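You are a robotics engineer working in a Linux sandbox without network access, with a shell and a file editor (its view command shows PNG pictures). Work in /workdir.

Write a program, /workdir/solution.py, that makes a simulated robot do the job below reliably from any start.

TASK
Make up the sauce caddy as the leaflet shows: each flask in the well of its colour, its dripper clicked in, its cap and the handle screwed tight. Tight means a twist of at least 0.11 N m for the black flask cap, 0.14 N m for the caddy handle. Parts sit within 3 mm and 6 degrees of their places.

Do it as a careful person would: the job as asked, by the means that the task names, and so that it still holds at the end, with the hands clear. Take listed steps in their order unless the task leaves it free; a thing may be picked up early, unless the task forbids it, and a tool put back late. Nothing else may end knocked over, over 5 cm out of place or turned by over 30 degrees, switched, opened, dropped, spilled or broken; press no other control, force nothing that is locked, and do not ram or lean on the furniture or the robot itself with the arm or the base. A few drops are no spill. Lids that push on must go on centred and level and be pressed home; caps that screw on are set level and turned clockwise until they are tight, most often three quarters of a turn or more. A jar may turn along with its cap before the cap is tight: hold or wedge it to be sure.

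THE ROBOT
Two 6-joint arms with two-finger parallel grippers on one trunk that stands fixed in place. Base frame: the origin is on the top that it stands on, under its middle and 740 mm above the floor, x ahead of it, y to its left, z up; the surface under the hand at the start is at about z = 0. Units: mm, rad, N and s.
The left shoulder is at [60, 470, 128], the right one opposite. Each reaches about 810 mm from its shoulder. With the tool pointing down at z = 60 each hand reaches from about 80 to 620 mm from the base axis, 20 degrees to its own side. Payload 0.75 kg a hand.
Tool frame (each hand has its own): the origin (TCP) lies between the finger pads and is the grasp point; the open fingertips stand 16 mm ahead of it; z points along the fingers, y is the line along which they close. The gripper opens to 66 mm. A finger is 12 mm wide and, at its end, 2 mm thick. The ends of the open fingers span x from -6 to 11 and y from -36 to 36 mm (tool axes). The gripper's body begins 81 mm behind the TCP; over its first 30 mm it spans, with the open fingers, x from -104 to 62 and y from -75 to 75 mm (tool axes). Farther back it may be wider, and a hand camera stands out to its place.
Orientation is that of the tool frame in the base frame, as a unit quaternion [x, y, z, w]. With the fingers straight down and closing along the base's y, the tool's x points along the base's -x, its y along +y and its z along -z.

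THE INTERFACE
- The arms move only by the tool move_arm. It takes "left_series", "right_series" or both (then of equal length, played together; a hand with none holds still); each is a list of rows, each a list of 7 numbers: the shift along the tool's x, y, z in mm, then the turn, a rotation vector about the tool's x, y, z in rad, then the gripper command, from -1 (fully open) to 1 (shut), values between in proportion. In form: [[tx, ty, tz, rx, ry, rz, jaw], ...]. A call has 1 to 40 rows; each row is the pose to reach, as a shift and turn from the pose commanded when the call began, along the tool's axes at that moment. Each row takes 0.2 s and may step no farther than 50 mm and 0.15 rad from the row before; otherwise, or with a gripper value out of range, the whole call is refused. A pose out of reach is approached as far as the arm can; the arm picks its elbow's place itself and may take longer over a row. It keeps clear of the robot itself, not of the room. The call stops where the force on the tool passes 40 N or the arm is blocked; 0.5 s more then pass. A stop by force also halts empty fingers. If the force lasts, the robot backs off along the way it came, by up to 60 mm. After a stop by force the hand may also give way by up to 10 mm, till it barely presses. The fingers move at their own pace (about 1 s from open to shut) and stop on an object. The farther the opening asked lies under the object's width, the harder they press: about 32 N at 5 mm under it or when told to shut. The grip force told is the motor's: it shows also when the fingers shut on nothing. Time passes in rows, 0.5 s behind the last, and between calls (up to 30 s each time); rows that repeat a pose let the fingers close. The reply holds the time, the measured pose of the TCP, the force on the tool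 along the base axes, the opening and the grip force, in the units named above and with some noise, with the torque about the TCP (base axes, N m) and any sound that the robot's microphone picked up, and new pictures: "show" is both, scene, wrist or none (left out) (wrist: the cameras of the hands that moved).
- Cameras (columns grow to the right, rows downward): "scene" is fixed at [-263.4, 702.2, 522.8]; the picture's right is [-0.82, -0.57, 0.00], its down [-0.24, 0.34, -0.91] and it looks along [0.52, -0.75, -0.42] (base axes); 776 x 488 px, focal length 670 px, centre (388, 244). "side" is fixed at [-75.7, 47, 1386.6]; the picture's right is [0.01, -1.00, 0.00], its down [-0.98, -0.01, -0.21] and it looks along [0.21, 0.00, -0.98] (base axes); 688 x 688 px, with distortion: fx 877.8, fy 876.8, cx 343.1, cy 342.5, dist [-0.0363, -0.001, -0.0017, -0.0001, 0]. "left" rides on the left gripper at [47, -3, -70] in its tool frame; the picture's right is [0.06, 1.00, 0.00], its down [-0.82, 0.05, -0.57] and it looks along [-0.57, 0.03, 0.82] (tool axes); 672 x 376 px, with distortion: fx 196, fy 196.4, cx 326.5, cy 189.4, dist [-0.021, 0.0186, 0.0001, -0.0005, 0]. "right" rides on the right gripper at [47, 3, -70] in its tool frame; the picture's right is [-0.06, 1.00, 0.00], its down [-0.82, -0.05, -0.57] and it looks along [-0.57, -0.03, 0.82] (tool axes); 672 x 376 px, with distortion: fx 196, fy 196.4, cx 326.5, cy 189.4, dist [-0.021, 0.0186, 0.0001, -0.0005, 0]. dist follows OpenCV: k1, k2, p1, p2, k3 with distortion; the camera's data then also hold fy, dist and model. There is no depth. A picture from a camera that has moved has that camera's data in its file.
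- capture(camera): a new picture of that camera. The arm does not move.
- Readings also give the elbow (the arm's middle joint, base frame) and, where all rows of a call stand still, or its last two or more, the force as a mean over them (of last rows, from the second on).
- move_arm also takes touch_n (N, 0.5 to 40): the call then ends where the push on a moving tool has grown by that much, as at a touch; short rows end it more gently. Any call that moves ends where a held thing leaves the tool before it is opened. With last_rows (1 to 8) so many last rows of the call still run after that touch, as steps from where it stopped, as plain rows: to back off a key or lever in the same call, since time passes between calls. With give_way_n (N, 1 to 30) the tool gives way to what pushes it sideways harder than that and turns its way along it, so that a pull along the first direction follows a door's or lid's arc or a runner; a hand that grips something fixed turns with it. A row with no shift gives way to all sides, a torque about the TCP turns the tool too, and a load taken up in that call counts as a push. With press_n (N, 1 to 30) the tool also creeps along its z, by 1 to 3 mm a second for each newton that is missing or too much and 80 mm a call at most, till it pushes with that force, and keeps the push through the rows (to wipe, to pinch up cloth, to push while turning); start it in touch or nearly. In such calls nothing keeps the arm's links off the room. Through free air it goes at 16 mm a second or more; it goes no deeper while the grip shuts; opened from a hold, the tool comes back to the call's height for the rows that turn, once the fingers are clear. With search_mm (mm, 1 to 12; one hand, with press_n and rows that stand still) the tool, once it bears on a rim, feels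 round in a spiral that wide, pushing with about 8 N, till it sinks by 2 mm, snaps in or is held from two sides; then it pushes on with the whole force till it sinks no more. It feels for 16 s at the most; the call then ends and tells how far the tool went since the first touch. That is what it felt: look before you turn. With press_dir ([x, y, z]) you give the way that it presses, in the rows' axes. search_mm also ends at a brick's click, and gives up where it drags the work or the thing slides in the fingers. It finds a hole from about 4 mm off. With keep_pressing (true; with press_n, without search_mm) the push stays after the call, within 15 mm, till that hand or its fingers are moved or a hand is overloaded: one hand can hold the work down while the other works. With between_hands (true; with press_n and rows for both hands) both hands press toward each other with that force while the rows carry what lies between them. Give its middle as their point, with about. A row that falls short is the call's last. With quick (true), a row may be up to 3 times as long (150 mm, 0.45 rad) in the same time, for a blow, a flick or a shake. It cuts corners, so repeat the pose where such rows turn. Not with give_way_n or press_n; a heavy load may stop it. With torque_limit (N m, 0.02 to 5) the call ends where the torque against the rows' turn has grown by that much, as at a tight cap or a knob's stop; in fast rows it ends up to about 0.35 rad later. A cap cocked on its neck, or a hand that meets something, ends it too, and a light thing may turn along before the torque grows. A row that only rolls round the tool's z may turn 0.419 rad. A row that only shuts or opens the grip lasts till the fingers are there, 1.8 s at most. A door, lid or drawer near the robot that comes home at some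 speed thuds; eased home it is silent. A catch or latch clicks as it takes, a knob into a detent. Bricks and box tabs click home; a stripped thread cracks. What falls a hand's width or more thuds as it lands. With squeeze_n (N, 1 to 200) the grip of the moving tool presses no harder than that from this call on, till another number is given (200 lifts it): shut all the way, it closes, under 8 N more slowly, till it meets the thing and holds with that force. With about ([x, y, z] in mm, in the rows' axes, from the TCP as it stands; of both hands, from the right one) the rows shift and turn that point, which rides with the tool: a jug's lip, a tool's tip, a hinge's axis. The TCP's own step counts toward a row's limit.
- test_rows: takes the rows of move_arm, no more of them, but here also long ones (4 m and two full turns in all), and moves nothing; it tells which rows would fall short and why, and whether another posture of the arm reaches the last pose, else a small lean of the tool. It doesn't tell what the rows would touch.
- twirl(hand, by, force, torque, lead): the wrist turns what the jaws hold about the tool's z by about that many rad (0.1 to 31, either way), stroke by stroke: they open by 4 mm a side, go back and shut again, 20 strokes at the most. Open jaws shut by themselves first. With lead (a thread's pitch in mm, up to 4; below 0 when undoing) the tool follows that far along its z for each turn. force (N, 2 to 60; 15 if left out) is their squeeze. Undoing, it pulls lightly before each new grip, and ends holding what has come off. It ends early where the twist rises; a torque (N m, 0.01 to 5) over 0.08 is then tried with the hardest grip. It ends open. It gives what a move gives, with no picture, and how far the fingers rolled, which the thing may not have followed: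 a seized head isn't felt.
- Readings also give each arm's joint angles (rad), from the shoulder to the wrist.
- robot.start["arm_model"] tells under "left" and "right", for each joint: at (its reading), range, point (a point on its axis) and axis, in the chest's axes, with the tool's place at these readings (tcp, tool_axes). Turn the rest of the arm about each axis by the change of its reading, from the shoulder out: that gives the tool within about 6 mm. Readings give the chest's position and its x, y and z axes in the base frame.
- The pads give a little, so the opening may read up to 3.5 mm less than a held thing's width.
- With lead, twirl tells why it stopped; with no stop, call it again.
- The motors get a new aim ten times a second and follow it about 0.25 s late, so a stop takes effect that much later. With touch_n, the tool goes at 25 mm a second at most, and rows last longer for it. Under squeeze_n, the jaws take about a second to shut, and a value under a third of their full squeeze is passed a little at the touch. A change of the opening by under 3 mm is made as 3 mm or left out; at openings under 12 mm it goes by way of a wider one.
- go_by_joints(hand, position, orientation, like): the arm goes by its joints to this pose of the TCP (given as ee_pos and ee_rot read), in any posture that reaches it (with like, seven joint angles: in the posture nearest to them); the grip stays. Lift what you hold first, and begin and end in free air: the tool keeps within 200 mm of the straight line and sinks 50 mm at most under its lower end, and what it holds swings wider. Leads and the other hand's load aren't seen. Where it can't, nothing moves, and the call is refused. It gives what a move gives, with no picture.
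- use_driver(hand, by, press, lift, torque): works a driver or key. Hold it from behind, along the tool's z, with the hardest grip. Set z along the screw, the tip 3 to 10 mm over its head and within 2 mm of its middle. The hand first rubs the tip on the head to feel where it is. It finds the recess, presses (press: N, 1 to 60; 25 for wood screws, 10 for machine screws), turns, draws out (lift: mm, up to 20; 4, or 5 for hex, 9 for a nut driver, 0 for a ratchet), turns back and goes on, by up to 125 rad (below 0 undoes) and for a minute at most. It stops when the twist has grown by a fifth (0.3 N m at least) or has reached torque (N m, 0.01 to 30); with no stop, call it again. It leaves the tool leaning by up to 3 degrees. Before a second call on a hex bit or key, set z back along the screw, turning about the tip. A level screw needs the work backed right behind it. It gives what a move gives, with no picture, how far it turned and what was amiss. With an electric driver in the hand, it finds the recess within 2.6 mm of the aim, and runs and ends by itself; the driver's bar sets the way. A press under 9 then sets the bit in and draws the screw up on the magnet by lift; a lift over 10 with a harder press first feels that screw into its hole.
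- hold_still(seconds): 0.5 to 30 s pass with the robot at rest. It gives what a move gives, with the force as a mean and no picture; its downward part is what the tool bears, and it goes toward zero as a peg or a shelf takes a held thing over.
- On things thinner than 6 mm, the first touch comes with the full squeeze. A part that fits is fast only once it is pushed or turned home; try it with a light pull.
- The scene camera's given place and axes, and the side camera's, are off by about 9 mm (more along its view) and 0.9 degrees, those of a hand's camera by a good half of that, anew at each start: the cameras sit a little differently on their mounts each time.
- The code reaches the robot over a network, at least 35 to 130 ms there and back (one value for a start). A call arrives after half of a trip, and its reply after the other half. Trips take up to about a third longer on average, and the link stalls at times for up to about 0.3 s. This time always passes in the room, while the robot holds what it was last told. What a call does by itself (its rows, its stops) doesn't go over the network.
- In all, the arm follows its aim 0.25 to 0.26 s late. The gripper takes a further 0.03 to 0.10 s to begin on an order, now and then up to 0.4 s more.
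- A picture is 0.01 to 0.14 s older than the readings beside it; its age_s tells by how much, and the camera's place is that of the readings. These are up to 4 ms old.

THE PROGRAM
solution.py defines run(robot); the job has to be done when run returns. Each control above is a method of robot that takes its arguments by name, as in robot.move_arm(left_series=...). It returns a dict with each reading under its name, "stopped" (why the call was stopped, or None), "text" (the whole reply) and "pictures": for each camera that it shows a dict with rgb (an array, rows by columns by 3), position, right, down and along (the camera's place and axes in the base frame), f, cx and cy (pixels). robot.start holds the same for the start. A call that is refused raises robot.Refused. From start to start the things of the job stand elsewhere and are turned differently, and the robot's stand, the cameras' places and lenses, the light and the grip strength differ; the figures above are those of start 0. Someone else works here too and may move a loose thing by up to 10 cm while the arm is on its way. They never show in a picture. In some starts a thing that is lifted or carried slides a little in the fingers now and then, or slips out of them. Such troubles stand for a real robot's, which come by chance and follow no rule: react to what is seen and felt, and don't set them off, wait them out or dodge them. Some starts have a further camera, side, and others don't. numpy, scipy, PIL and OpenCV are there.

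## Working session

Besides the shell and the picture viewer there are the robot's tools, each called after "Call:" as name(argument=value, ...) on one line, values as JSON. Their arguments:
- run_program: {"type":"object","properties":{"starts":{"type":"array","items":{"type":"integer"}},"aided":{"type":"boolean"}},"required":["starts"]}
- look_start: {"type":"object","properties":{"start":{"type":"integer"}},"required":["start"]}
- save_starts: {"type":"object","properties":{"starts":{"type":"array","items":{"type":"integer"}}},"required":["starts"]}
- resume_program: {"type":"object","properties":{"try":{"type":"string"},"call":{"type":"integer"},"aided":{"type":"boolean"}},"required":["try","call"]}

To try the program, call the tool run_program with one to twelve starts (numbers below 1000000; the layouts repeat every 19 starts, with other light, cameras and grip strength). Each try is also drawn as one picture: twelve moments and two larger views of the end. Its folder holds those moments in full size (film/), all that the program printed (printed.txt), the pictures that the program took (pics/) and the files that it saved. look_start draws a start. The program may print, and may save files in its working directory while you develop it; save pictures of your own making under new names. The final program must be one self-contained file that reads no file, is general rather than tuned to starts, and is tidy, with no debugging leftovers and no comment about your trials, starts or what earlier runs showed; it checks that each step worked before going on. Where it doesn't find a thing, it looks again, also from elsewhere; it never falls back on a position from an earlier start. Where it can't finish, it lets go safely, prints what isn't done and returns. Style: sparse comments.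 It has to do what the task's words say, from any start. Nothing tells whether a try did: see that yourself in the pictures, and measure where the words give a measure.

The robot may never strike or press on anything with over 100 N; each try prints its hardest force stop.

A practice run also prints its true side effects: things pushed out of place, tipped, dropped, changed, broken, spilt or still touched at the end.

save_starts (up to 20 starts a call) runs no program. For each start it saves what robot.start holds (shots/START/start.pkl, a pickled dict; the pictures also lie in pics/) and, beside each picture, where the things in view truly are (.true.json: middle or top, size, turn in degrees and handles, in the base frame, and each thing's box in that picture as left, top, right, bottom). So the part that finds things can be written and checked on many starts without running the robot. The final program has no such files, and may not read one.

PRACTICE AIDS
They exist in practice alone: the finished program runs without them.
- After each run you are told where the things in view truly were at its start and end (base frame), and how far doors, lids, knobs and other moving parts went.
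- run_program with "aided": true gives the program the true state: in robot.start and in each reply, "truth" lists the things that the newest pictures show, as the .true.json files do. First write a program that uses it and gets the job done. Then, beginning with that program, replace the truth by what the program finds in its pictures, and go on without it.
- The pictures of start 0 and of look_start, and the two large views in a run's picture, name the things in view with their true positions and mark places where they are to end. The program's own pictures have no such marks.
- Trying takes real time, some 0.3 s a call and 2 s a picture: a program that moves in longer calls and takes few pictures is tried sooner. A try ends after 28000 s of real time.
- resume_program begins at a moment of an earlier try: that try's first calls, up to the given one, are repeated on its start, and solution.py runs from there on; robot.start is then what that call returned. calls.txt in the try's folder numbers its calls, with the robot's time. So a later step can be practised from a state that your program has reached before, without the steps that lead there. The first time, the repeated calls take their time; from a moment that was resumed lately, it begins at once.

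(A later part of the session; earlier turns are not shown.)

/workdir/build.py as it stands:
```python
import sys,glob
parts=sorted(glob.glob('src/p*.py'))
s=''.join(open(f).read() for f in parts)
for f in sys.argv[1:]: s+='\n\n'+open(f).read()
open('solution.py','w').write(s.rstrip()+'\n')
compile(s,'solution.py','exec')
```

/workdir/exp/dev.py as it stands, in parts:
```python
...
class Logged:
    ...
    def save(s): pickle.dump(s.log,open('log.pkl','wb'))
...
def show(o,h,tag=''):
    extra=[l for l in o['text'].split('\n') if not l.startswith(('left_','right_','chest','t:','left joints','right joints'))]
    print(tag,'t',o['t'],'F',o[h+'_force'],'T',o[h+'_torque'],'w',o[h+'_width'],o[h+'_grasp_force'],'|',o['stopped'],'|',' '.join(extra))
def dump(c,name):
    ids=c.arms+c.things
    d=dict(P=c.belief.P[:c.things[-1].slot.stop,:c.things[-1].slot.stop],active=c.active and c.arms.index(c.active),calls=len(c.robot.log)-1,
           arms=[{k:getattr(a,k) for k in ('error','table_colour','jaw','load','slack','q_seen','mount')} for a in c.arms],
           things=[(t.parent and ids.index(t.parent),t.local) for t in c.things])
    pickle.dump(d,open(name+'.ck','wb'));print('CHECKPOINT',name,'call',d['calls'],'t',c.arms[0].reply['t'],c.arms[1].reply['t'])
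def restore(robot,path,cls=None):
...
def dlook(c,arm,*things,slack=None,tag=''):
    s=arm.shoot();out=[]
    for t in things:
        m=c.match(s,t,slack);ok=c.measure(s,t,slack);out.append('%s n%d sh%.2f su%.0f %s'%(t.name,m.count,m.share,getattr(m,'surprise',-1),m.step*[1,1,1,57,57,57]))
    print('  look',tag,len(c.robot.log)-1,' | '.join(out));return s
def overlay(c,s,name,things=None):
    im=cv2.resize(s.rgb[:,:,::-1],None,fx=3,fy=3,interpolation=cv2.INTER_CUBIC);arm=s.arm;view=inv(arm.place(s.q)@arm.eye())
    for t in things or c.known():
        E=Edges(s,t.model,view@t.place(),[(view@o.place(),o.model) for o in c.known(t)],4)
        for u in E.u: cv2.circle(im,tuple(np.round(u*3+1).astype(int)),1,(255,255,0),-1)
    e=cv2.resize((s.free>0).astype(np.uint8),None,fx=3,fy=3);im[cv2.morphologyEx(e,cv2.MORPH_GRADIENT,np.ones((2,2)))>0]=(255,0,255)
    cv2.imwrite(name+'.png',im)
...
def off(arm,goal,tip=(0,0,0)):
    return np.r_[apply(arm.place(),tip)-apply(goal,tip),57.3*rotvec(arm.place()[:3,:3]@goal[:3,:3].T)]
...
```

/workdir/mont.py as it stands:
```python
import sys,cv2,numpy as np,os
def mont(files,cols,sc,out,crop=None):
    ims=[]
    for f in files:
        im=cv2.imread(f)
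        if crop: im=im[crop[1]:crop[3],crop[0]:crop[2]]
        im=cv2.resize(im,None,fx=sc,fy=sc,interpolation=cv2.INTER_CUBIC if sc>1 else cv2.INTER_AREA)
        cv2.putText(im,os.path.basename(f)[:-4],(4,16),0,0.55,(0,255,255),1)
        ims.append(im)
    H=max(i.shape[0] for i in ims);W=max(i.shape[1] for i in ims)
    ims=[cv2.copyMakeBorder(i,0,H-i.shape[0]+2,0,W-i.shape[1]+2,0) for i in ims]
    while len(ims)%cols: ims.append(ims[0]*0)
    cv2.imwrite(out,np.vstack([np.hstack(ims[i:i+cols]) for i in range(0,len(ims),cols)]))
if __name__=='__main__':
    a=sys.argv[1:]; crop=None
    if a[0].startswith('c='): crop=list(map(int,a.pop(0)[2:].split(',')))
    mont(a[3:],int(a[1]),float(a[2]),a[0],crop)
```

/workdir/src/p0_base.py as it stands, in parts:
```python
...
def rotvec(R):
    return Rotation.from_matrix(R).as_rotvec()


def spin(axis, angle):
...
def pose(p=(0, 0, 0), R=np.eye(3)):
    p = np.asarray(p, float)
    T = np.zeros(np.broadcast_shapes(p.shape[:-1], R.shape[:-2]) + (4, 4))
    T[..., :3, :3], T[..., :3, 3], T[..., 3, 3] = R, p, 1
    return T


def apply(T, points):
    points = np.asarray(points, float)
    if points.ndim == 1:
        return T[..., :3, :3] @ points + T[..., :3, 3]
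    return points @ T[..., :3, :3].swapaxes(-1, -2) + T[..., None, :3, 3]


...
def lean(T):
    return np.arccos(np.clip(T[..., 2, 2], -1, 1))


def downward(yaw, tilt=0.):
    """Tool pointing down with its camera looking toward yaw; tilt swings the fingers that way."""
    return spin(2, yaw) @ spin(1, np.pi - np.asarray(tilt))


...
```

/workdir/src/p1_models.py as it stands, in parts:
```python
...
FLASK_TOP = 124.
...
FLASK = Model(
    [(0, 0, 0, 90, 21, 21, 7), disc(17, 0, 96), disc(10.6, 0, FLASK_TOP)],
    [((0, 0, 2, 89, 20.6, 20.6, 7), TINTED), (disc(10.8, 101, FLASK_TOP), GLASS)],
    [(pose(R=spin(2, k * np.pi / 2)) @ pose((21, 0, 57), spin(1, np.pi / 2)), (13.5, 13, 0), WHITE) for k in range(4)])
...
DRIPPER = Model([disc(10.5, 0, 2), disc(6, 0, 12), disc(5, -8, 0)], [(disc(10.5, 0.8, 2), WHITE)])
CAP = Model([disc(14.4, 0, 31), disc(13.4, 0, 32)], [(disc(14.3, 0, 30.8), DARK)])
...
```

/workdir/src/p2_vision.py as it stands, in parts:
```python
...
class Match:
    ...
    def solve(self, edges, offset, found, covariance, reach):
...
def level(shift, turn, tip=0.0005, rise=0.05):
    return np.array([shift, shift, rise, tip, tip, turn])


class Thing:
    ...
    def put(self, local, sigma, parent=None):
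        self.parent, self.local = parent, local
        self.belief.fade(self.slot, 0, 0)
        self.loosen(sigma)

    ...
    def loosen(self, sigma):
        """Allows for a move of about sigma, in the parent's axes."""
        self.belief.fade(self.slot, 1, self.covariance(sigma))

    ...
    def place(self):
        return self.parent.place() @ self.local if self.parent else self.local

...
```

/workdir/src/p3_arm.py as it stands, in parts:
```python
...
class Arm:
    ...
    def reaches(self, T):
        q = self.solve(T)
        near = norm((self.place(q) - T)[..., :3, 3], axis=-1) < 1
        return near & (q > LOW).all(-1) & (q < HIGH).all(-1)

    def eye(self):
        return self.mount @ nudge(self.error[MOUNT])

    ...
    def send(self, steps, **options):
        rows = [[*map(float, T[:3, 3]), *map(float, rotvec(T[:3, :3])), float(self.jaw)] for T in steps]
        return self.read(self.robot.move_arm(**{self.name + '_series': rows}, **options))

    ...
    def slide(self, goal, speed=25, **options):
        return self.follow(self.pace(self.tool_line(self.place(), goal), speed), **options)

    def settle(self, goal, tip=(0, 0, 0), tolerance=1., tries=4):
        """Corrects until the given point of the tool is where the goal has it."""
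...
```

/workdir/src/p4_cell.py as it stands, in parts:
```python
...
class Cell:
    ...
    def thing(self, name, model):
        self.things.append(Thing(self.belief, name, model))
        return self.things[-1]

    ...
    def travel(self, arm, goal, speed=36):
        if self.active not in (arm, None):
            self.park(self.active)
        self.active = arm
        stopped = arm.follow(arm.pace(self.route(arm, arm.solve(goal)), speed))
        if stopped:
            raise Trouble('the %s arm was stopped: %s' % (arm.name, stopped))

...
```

```bash
cd /workdir && grep -E "^(DIRECT|TILT|held|\[)" runs/010_start0/printed.txt | head -36 | cut -c1-130; R=runs/010_start0; python mont.py c=400,0,1600,800 v/a.png 2 0.6 $R/a1.png $R/a3.png $R/a4.png $R/a6.png
```

```text
held [14.34 -0.21 80.85] [ 0.23 -0.31 -0.42]
DIRECT [-0.92 -0.87  1.04 -0.17  0.18  0.  ] [ 0.23  0.36 -3.38 -0.27  0.09  0.06]
DIRECT [-0.27 -0.89  3.15  0.07  0.05 -0.42] [-0.18 -0.71 -6.31 -0.09 -0.21  0.33]
DIRECT [ 0.22 -0.44  2.76  0.1   0.1  -0.2 ] [ 0.55 -0.01 -5.83  0.04 -0.39  0.15]
DIRECT [-1.68 -1.33  3.94 -0.08  0.42 -0.11] [ 0.52 -0.29 -6.54  0.05 -0.08 -0.08]
TILT [1.5 1.5] [ 4.67 -2.45  7.17 -5.83 -5.67 -0.01] [ 4.62 -0.53  1.94 -1.03 -2.29 -0.43]
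TILT [ 1.5 -1.5] [ 3.49 -4.04  6.32 -5.62 -5.62  0.36] [-0.26 -0.59 -4.85 -1.36 -1.32 -0.11]
TILT [-1.5 -1.5] [ 1.56 -3.27  6.88 -5.68 -5.89 -0.3 ] [-1.46 -0.77 -3.62 -1.17 -1.78  0.22]
TILT [-1.5 -1.5] [ 0.99 -4.62  8.66 -5.5  -5.6  -0.28] [-1.25 -0.64 -4.62 -1.07 -1.73  0.05]
[  0.41   0.52 -29.9   -0.21  -0.49  -0.04]
[37.08 37.48  9.28]
held [12.58  1.04 80.29] [-0.75 -0.2   0.17]
DIRECT [-1.43  1.46  1.64 -0.02  0.19  0.25] [ 0.45 -0.   -3.79  0.21 -0.39  0.06]
DIRECT [ 0.1  -0.16  2.94  0.32  0.16 -0.31] [-0.02 -0.74 -6.91  0.05  0.09 -0.22]
DIRECT [ 1.8   0.82  4.42  0.07 -0.43  0.03] [ 1.13  0.06 -0.68  0.23 -0.44  0.01]
DIRECT [ 0.37 -0.07  3.2  -0.06 -0.11 -0.1 ] [-0.13 -0.13 -9.93 -0.12 -0.11  0.31]
TILT [-1.5  1.5] [ 0.81 -1.52  5.66 -5.93 -5.37 -0.2 ] [-0.57 -0.17 -5.83 -1.16 -1.68 -0.1 ]
TILT [1.5 1.5] [ 3.8  -0.8   5.39 -5.71 -5.51  0.16] [ 0.54  0.17 -4.31 -1.15 -1.73 -0.24]
TILT [1.5 1.5] [ 3.99 -1.7   6.02 -5.88 -5.71  0.08] [ 0.49  0.07 -5.59 -1.38 -1.35 -0.17]
TILT [1.5 1.5] [ 2.91 -0.01  8.16 -5.45 -5.66  0.  ] [ 1.    0.09 -1.13 -1.55 -1.7  -0.12]
[  4.01   0.25 -30.2   -0.08  -0.81   0.03]
[ 36.47 -36.35   9.25]
held [14.13  0.53 79.96] [-0.28  0.06 -0.5 ]
DIRECT [ 0.19  0.13  3.02 -0.03 -0.24  0.2 ] [-0.37 -0.41 -7.35  0.17  0.09  0.21]
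DIRECT [ 0.01  0.6   3.01  0.09 -0.02  0.04] [-0.29 -0.09 -6.3  -0.06 -0.   -0.07]
DIRECT [-0.03  0.33  2.63  0.12  0.15 -0.43] [-0.42 -0.29 -4.87  0.02  0.17  0.28]
DIRECT [-0.84 -0.86  4.8  -0.01  0.   -0.07] [-0.41 -0.19 -7.22 -0.24  0.1  -0.2 ]
TILT [1.5 1.5] [ 4.04 -0.96  7.78 -5.86 -5.77 -0.12] [  0.67   0.29 -11.4   -1.2   -1.39  -0.08]
TILT [1.5 1.5] [ 3.46 -0.55  7.82 -5.61 -5.72 -0.13] [  0.99  -0.57 -11.39  -1.44  -1.32  -0.05]
TILT [-1.5  1.5] [ 0.99 -0.49  7.32 -5.87 -5.95 -0.28] [ -0.44   0.02 -12.21  -1.15  -1.4    0.48]
TILT [ 1.5 -1.5] [ 4.17 -4.49  7.86 -5.85 -5.74  0.37] [  0.29  -0.51 -11.23  -1.11  -1.36  -0.57]
[ -0.26  -0.5  -31.61  -0.02  -0.01   0.21]
[-37.29  37.48   8.75]
held [12.68 -0.26 79.41] [ 0.21 -0.36 -0.67]
DIRECT [-0.1  -0.13  3.93 -0.25 -0.27 -0.02] [-0.46 -0.91 -7.27 -0.17 -0.2  -0.23]
DIRECT [ 0.92  0.6   3.05  0.12 -0.22  0.17] [-1.14 -0.86 -6.77 -0.03 -0.05 -0.22]
```

View /workdir/v/a.png

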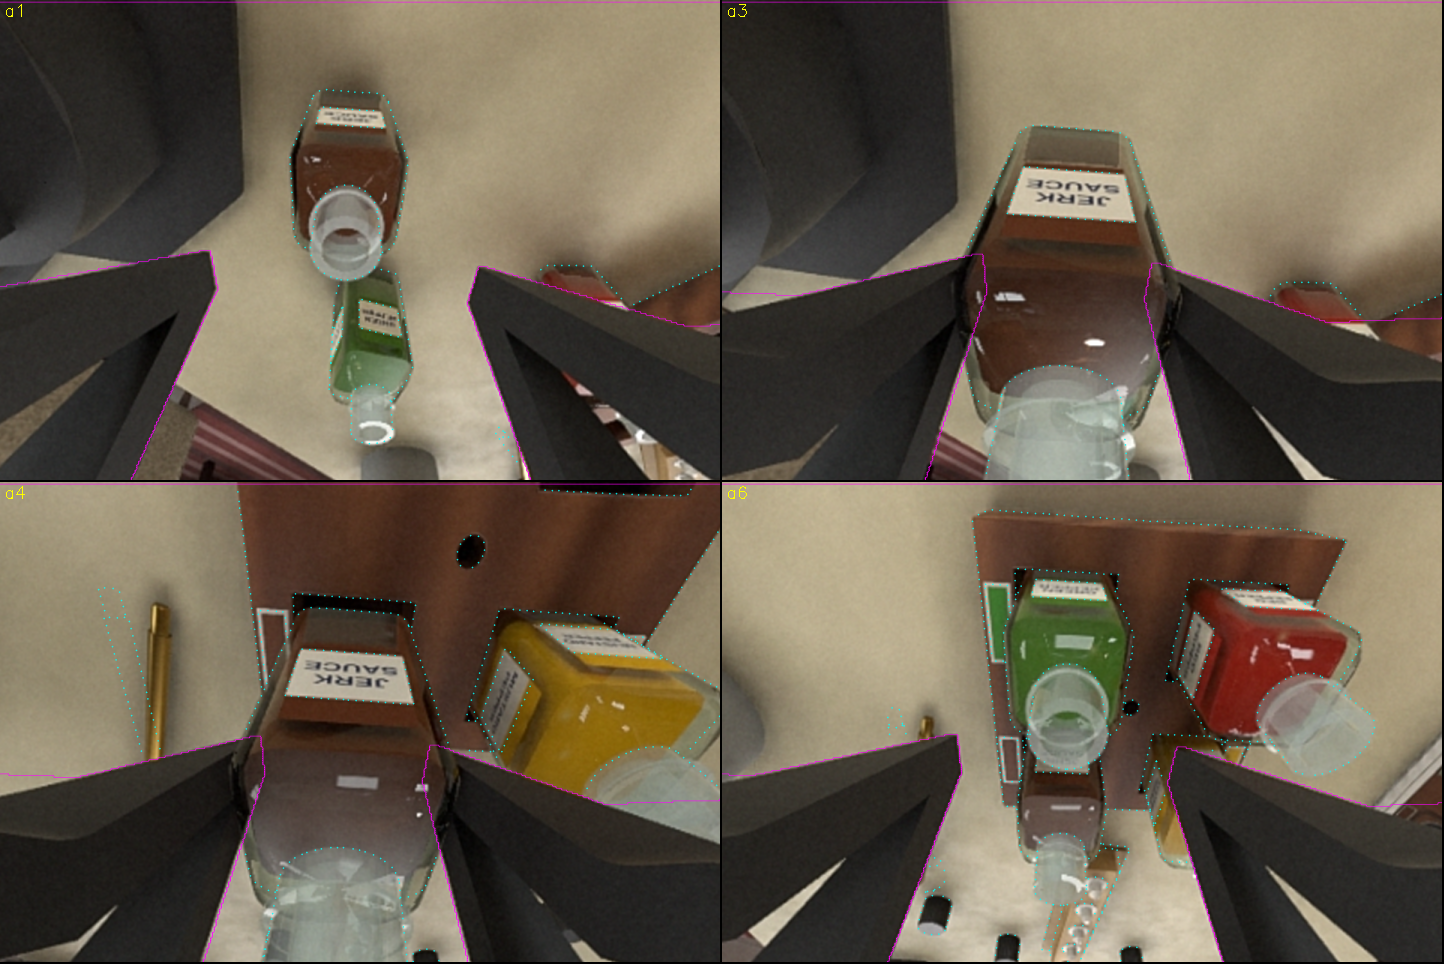

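```bash
cd /workdir && cat > src/p6_job.py <<'EOF'
# ---------------------------------------------------------------- handling

def above(T, height):
    return pose(Z * height) @ T


def tip_grip(height, tilt, back=0.):
    """The tool in a standing part's frame, with the fingertips at this height on its axis."""
    return pose((0, 0, height), downward(0, np.radians(tilt))) @ pose((back - 4, 0, -16))


class Way:
    """How a kind of part is held: grips with their costs, widths, and the lifts at both ends."""

    def __init__(self, grips, turns, width, spread, lifts, mass):
        self.grips, self.width, self.spread, self.lifts, self.mass = grips, width, spread, lifts, mass
        self.turns = pose(R=spin(2, np.arange(turns) * 2 * np.pi / turns))


WAYS = {
    FLASK: Way([(tip_grip(66, tilt, 2), abs(tilt - 10) / 4) for tilt in (10, 20, 30, 40)], 4, 42, (66, 52), (72, 45), .15),
    DRIPPER: Way([(tip_grip(3 + abs(tilt) / 12, tilt), abs(tilt) / 3) for tilt in (0, 10, 20, 30, 40)],
                 24, 12, (32, 26), (36, 25), 0),
    CAP: Way([(tip_grip(10, tilt, 3), abs(tilt) / 3) for tilt in (0, 10, 20, 30, 40)], 24, 29, (56, 42), (45, 30), 0),
}


class Hands(Cell):
    """Takes things up and brings them where they belong."""

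    def station(self, arm, tools, lift, opening, ignore, carried=None):
        """The cost of working at each of these tool poses, infinite where the arm cannot."""
        cost = np.full(len(tools), np.inf)
        able = arm.reaches(above(tools, -4)) & arm.reaches(above(tools, lift))
        if able.any():
            q = arm.solve(np.concatenate([above(tools[able], height) for height in (0, lift / 2, lift)]))
            room = self.room(arm, q, opening, ignore, carried).reshape(3, -1).min(0)
            q = q[-able.sum():]
            posture = 0.4 * abs(q[:, 5]) + abs(q[:, 3]) + 8 * np.maximum(0, .7 - q[:, 2]) + 8 * np.maximum(0, .6 - q[:, 4])
            cost[able] = np.where(room > 0, posture + 0.5 * np.maximum(0, 10 - room), np.inf)
        return cost

    def ends(self, arm, thing, place, grip, end):
        """The best turn, and its cost, for taking (end 0) or leaving (end 1) a thing at a place."""
        way = WAYS[thing.model]
        cost = self.station(arm, place @ way.turns @ grip, way.lifts[end], way.spread[end], [thing])
        return way.turns[cost.argmin()], cost.min()

    def plan(self, thing, goal):
        """The cheapest (cost, arm, grip) that takes the thing from its place to the goal."""
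        best = (np.inf, None, None)
        for grip, cost in WAYS[thing.model].grips:
            for arm in self.arms:
                if cost < best[0]:
                    turn, taking = self.ends(arm, thing, thing.place(), grip, 0)
                    total = cost + taking + (self.ends(arm, thing, goal, grip, 1)[1] if taking < np.inf else 0)
                    if total < best[0]:
                        best = (total, arm, turn @ grip)
        return best


EOF
cat > exp/e4.py <<'EOF'
def run(robot):
    c=restore(robot,'010_start0/flasks',Hands);r=c.robot;rng=np.random.default_rng(0)
    try:
        for k,(col,d) in enumerate(zip(['red','green','yellow','brown'],c.drippers)):
            f=c.flasks[col];way=WAYS[DRIPPER];seat=pose((0,0,FLASK_TOP))
            cost,arm,grip=c.plan(d,f.place()@seat);h=arm.name;print(col,cost,h,np.degrees(lean(grip)))
            arm.grip(way.spread[0]);c.holder.loosen(level(1,.01))
            c.travel(arm,above(d.place()@grip,50));s=dlook(c,arm,c.caddy,c.holder,*c.drippers[k:])
            if k==0: overlay(c,s,'a1')
            arm.slide(above(d.place()@grip,14));s=dlook(c,arm,c.holder,d);arm.slide(d.place()@grip,6);arm.settle(d.place()@grip,(4,0,16),.8);print(off(arm,d.place()@grip,(4,0,16)))
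            s=dlook(c,arm,d)
            if k==0: overlay(c,s,'a2')
            arm.grip(0);show(arm.reply,h,'grip')
            d.put(inv(arm.place())@d.place(),[.5,1,.5,.003,.003,.003],arm);s=dlook(c,arm,d)
            if k==0: overlay(c,s,'a3')
            arm.slide(above(arm.place(),36),10);show(arm.reply,h,'lift');s=dlook(c,arm,d,slack=[1,1,1,.03,.03,.03]);print('held',d.local[:3,3],rotvec(d.local[:3,:3]@grip[:3,:3])*57)
            if k==0: overlay(c,s,'a4')
            turn,cost=c.ends(arm,d,f.place()@seat,inv(d.local),1)
            goal=lambda z:above(f.place()@seat@turn,z)@inv(d.local);tip=apply(d.local,(0,0,-8))
            rel=lambda:(lambda T:np.r_[T[:3,3],rotvec(T[:3,:3])*57])(inv(f.place()@seat@turn)@d.place())
            c.travel(arm,goal(30));s=dlook(c,arm,c.caddy,*c.flasks.values());dump(c,'hover_'+col)
            for j in range(4):
                arm.slide(goal(13),10);s=dlook(c,arm,c.caddy,f,d)
                if k==0 and j==0: overlay(c,s,'a5')
                arm.settle(goal(11),tip,.6,5);a=rel();arm.slide(goal(1),4);print('DIRECT',a,rel());show(arm.reply,h,'in')
            o=arm.send([np.eye(4)]*10,press_n=[10,15,20,28][k],press_dir=(-arm.place()[2,:3]).tolist());show(o,h,'press');print(rel())
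            s=dlook(c,arm,d,slack=[1,1,1,.03,.03,.03])
            if k==0: overlay(c,s,'a6')
            arm.grip(way.spread[1]);show(arm.reply,h,'open')
            d.put(seat,level(.3,.001,.03,2),f);arm.slide(above(arm.place(),30));s=dlook(c,arm,c.caddy,f,d);print(d.local[:3,3])
        overlay(c,s,'a7');dump(c,'drippers')
    except Exception: traceback.print_exc(file=sys.stdout)
    finally: r.save()
EOF
python build.py exp/dev.py exp/e4.py; tail -2 runs/010_start0/calls.txt
```

```text
301 370.5 s move_arm
302 370.5 s capture
```

```bash
cd /workdir && ls && ls runs && wc -l src/*.py exp/*.py && cat src/p0_base.py src/p1_models.py
```

```text
body.py
build.py
cal.pkl
calshots.pkl
exp
explib.py
kin.py
mont.py
pics
plot.py
runs
shots
solution.py
src
start0
t_core.py
t_dims.py
t_fing.py
t_fing2.py
t_fit.py
t_fit2.py
t_geo.py
t_geo2.py
t_kin.py
t_play.py
t_rect.py
t_steps.py
t_track.py
t_x.py
tools_list.py
tools_mont.py
v
vis0.py
003_start1
004_start0
005_start11
005_start14
005_start33
006_start0
007_start0
008_start0
009_start0
010_start0
  140 src/p0_base.py
  107 src/p1_models.py
  248 src/p2_vision.py
  143 src/p3_arm.py
  158 src/p4_cell.py
   61 src/p6_job.py
   72 exp/dev.py
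   13 exp/e1.py
    6 exp/e2.py
   40 exp/e3.py
   33 exp/e4.py
 1021 total
"""Makes up the sauce caddy: flasks, drippers, caps and handle, in the leaflet's order.

The hand cameras track edge models of the parts. One Kalman filter holds the places of the
parts together with the errors of both arms, so every look also calibrates the arm.
"""
import copy

import cv2
import numpy as np
from numpy.linalg import inv, norm
from scipy import ndimage
from scipy.spatial.transform import Rotation

X, Y, Z = np.eye(3)


class Trouble(Exception):
    """A step did not work; it may be tried again."""


# ---------------------------------------------------------------- geometry

def rot(vector):
    return Rotation.from_rotvec(vector).as_matrix()


def rotvec(R):
    return Rotation.from_matrix(R).as_rotvec()


def spin(axis, angle):
    angle = np.asarray(angle, float)
    i, j = (axis + 1) % 3, (axis + 2) % 3
    R = np.zeros(angle.shape + (3, 3))
    R[..., axis, axis] = 1
    R[..., i, i] = R[..., j, j] = np.cos(angle)
    R[..., j, i], R[..., i, j] = np.sin(angle), -np.sin(angle)
    return R


def pose(p=(0, 0, 0), R=np.eye(3)):
    p = np.asarray(p, float)
    T = np.zeros(np.broadcast_shapes(p.shape[:-1], R.shape[:-2]) + (4, 4))
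    T[..., :3, :3], T[..., :3, 3], T[..., 3, 3] = R, p, 1
    return T


def apply(T, points):
    points = np.asarray(points, float)
    if points.ndim == 1:
        return T[..., :3, :3] @ points + T[..., :3, 3]
    return points @ T[..., :3, :3].swapaxes(-1, -2) + T[..., None, :3, 3]


def nudge(step):
    return pose(step[:3], rot(step[3:]))


def twists(T):
    """Turns a small shift and turn in the frame T into a twist about the base origin."""
    R = T[:3, :3]
    return np.block([[R, np.cross(T[:3, 3], R.T).T], [0 * R, R]])


def unit(v):
    return v / (norm(v, axis=-1, keepdims=True) + 1e-12)


def wrap(angle, period=2 * np.pi):
    return (angle + period / 2) % period - period / 2


def heading(T):
    return np.arctan2(T[1, 0], T[0, 0])


def lean(T):
    return np.arccos(np.clip(T[..., 2, 2], -1, 1))


def downward(yaw, tilt=0.):
    """Tool pointing down with its camera looking toward yaw; tilt swings the fingers that way."""
    return spin(2, yaw) @ spin(1, np.pi - np.asarray(tilt))


def distance(solids, points):
    """Signed distance to upright rounded blocks, each (x, y, bottom, top, half x, half y, radius)."""
    best = np.full(points.shape[:-1], np.inf)
    for x, y, bottom, top, hx, hy, radius in solids:
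        a, b = abs(points[..., 0] - x) - hx + radius, abs(points[..., 1] - y) - hy + radius
        side = np.hypot(np.maximum(a, 0), np.maximum(b, 0)) + np.minimum(np.maximum(a, b), 0) - radius
        end = np.maximum(bottom - points[..., 2], points[..., 2] - top)
        best = np.minimum(best, np.hypot(np.maximum(side, 0), np.maximum(end, 0))
                          + np.minimum(np.maximum(side, end), 0))
    return best


# ---------------------------------------------------------------- arm kinematics, from the shoulder

UPPER, BEND, FORE, HAND = 305.85, 0.19595, 300., 199.8
LEAST_FOLD = 0.25
LOW = np.array([-2.6, -1.7, 0.3, -2.9, 0.2, -2.95])
HIGH = np.array([2.6, 1.15, 2.95, 2.9, 2.12, 2.95])


def forward(q, stretch=(0, 0)):
    """Tool pose, joint axes and a point on each axis."""
    waist = spin(2, q[..., 0])
    elbow = (waist @ spin(1, q[..., 1] + BEND))[..., 2] * (UPPER + stretch[0])
    fore = waist @ spin(1, q[..., 1] + q[..., 2])
    wrist = elbow + fore[..., 2] * (FORE + stretch[1])
    rolled = fore @ spin(2, q[..., 3])
    R = rolled @ spin(1, q[..., 4]) @ spin(2, q[..., 5])
    axes = [waist[..., 2], waist[..., 1], waist[..., 1], fore[..., 2], rolled[..., 1], R[..., 2]]
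    points = [0 * elbow, 0 * elbow, elbow, wrist, wrist, wrist]
    return pose(wrist + R[..., 2] * HAND, R), np.stack(axes, -2), np.stack(points, -2)


def inverse(T, stretch=(0, 0), least_fold=0.):
    upper, fore = UPPER + stretch[0], FORE + stretch[1]
    x, y, z = np.moveaxis(T[..., :3, 3] - T[..., :3, 2] * HAND, -1, 0)
    out = np.hypot(x, y)
    fold = np.arccos(np.clip((out ** 2 + z ** 2 - upper ** 2 - fore ** 2) / (2 * upper * fore), -1, np.cos(least_fold)))
    waist = np.arctan2(y, x)
    shoulder = np.arctan2(out, z) - np.arctan2(fore * np.sin(fold), upper + fore * np.cos(fold)) - BEND
    M = (spin(2, waist) @ spin(1, shoulder + fold + BEND)).swapaxes(-1, -2) @ T[..., :3, :3]
    return np.stack([waist, shoulder, fold + BEND, np.arctan2(M[..., 1, 2], M[..., 0, 2]), lean(M),
                     np.arctan2(M[..., 2, 1], -M[..., 2, 0])], -1)


def gravity(q, load=0.):
    """Torque of the arm's weight at each joint, N m."""
    T, axes, points = forward(q)
    elbow, wrist = points[..., 2, :], points[..., 3, :]
    masses = [(0.79, 0.7 * elbow, 1), (0.73, 0.37 * elbow + 0.63 * wrist, 2),
              (0.8, apply(T, (-8, 0, -95)), 5), (load, T[..., :3, 3], 5)]
    return sum(9.81e-3 * mass * (np.cross(Z, at[..., None, :] - points) * axes).sum(-1) * (np.arange(6) <= last)
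               for mass, at, last in masses)


# ---------------------------------------------------------------- shapes of the parts

# How an edge looks: weights on (outside - inside) of R, G, B; whether it is a thin line; its scatter in px.
DARK, WOOD, HOLE = (.33, .34, .33, 0, .3), (0, .5, .5, 0, .3), (1, 0, 0, 0, .3)
WHITE, GLASS, LINE = (0, 0, -1, 0, .3), (0, 0, -.9, 0, .7), (0, 0, 1, 1, .3)
TINTED, WARM = (0, 0, 1, 0, .7), (-1.2, 0, 1.6, 0, .5)
FINE = 0.5


def segment(a, b, trim=0.):
    a, b = np.array(a, float), np.array(b, float)
    along = unit(b - a)
    return a + np.arange(trim + FINE / 2, norm(b - a) - trim, FINE)[:, None] * along, along


def perimeter(hx, hy, radius):
    """Points round a rounded rectangle, with their outward normals."""
    points, normals = [], []
    for k in range(4):
        a, b = ((hx, hy), (hy, hx))[k % 2]
        run = np.arange(radius - b + FINE / 2, b - radius, FINE)
        count = int(radius * np.pi / 2 / FINE)
        angle = np.r_[0 * run, (np.arange(count) + .5) * np.pi / 2 / max(count, 1)]
        n = spin(2, angle)[..., 0]
        p = np.c_[0 * angle + a - radius, np.r_[run, np.full(count, b - radius)], 0 * angle] + radius * n
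        points.append(p @ spin(2, k * np.pi / 2).T)
        normals.append(n @ spin(2, k * np.pi / 2).T)
    return np.vstack(points), np.vstack(normals)


def strokes(points, along, out, look):
    return np.hstack([np.broadcast_to(part, (len(points), np.shape(part)[-1])) for part in (points, along, out, look)])


def disc(radius, bottom, top):
    return 0, 0, bottom, top, radius, radius, radius


class Model:
    """Solids for hiding and clearance; outlines and flat marks for tracking."""

    def __init__(self, solids, outlines=(), marks=(), lines=()):
        self.solids, self.lines = solids, [np.zeros((0, 14)), *lines]
        self.outlines = [(solid, *perimeter(*solid[4:]), look) for solid, look in outlines]
        self.marks = []
        for place, size, look in marks:
            p, n = perimeter(*size)
            R = place[:3, :3]
            self.marks.append((place, strokes(apply(place, p), np.cross(Z, n) @ R.T, n @ R.T, look)))
        corners = np.array([(x + s * hx, y + s * hy, z) for x, y, low, high, hx, hy, _ in solids
                            for s, z in ((-1, low), (1, high))] or [(0, 0, 0)])
        self.middle = (corners.min(0) + corners.max(0)) / 2
        self.size = norm(corners.max(0) - self.middle)

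    def edges(self, eye):
        """Rows of point, tangent, outward direction and look, as seen from the eye."""
        found = self.lines + [mark for place, mark in self.marks
                              if unit(eye - place[:3, 3]) @ place[:3, 2] > 0.1]
        for (x, y, bottom, top, *_), p, n, look in self.outlines:
            p = p + (x, y, 0)
            facing = ((eye - p) * n).sum(1) > 0
            for z, up in ((bottom, -1), (top, 1)):
                rim = facing != (up * (eye[2] - z) > 0)
                found.append(strokes(p[rim] + z * Z, np.cross(Z, n[rim]), n[rim] + up * Z, look))
            for i in np.flatnonzero(facing != np.roll(facing, 1)):
                corner = (p[i] + p[i - 1]) / 2
                found.append(strokes(*segment(corner + bottom * Z, corner + top * Z), n[i] + n[i - 1], look))
        return np.vstack(found)


def finger_model(opening):
    lines = []
    for side in (-1, 1):
        y = side * (opening / 2 - 0.13)
        lines += [strokes(*segment((9.38, y + side * 1.415, 16), (17.4, y + side * 16.6, -22), 3), X + Z, DARK),
                  strokes(*segment((-0.56, y, 16), (9.38, y, 16), 1.5), -side * Y, DARK),
                  strokes(*segment((-0.56, y, 16), (-15.14, y + side * 3.5, -30), 3), -side * Y, DARK)]
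    return Model([], lines=lines)


WELLS = {'red': (-37, 37), 'yellow': (37, 37), 'green': (-37, -37), 'brown': (37, -37)}
CADDY_TOP, WELL_FLOOR = 40., 8.
FLASK_TOP = 124.
SOCKETS = (-84, -42, 0, 42)

CADDY = Model(
    [(0, 0, 0, CADDY_TOP, 74, 74, 0)], [((0, 0, 0, CADDY_TOP, 74, 74, 0), WOOD)],
    [(pose((x, y, CADDY_TOP)), (21.8, 21.8, 0), HOLE) for x, y in WELLS.values()]
    + [(pose((x, np.sign(y) * 66.9, CADDY_TOP + .2)), (15.8, 4.9, 0), LINE) for x, y in WELLS.values()]
    + [(pose((0, 0, CADDY_TOP)), (4.3, 4.3, 4.3), HOLE)])
FLASK = Model(
    [(0, 0, 0, 90, 21, 21, 7), disc(17, 0, 96), disc(10.6, 0, FLASK_TOP)],
    [((0, 0, 2, 89, 20.6, 20.6, 7), TINTED), (disc(10.8, 101, FLASK_TOP), GLASS)],
    [(pose(R=spin(2, k * np.pi / 2)) @ pose((21, 0, 57), spin(1, np.pi / 2)), (13.5, 13, 0), WHITE) for k in range(4)])
HOLDER = Model(
    [(0, 0, 0, 5, 104.5, 28, 0), (0, 0, 0, 30, 104.5, 17, 0)],
    [((0, 0, 0, 5, 104.5, 28, 0), WARM), ((0, 0, 5, 30, 104.5, 17, 0), WARM)],
    [(pose((84, 0, 30)), (5, 5, 5), HOLE)])
DRIPPER = Model([disc(10.5, 0, 2), disc(6, 0, 12), disc(5, -8, 0)], [(disc(10.5, 0.8, 2), WHITE)])
CAP = Model([disc(14.4, 0, 31), disc(13.4, 0, 32)], [(disc(14.3, 0, 30.8), DARK)])
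HANDLE = Model([disc(4, 0, 10), disc(5, 10, 146), disc(15, 152, 167), disc(12.5, 149, 170), disc(9.3, 146, 173)],
               [(disc(3.9, 0, 10), TINTED), (disc(4.9, 10, 146), TINTED), (disc(14.9, 152, 167), WOOD),
                (disc(9.3, 146, 173), WOOD)])
LEAFLET = Model([(0, 60, 0, 298, 210, 60, 0)])
OTHER_HAND = Model([(4, 0, -40, 16, 20, 54, 0), (0, 0, -81, -40, 32, 75, 0), (-21, 0, -260, -70, 83, 75, 0)])
```

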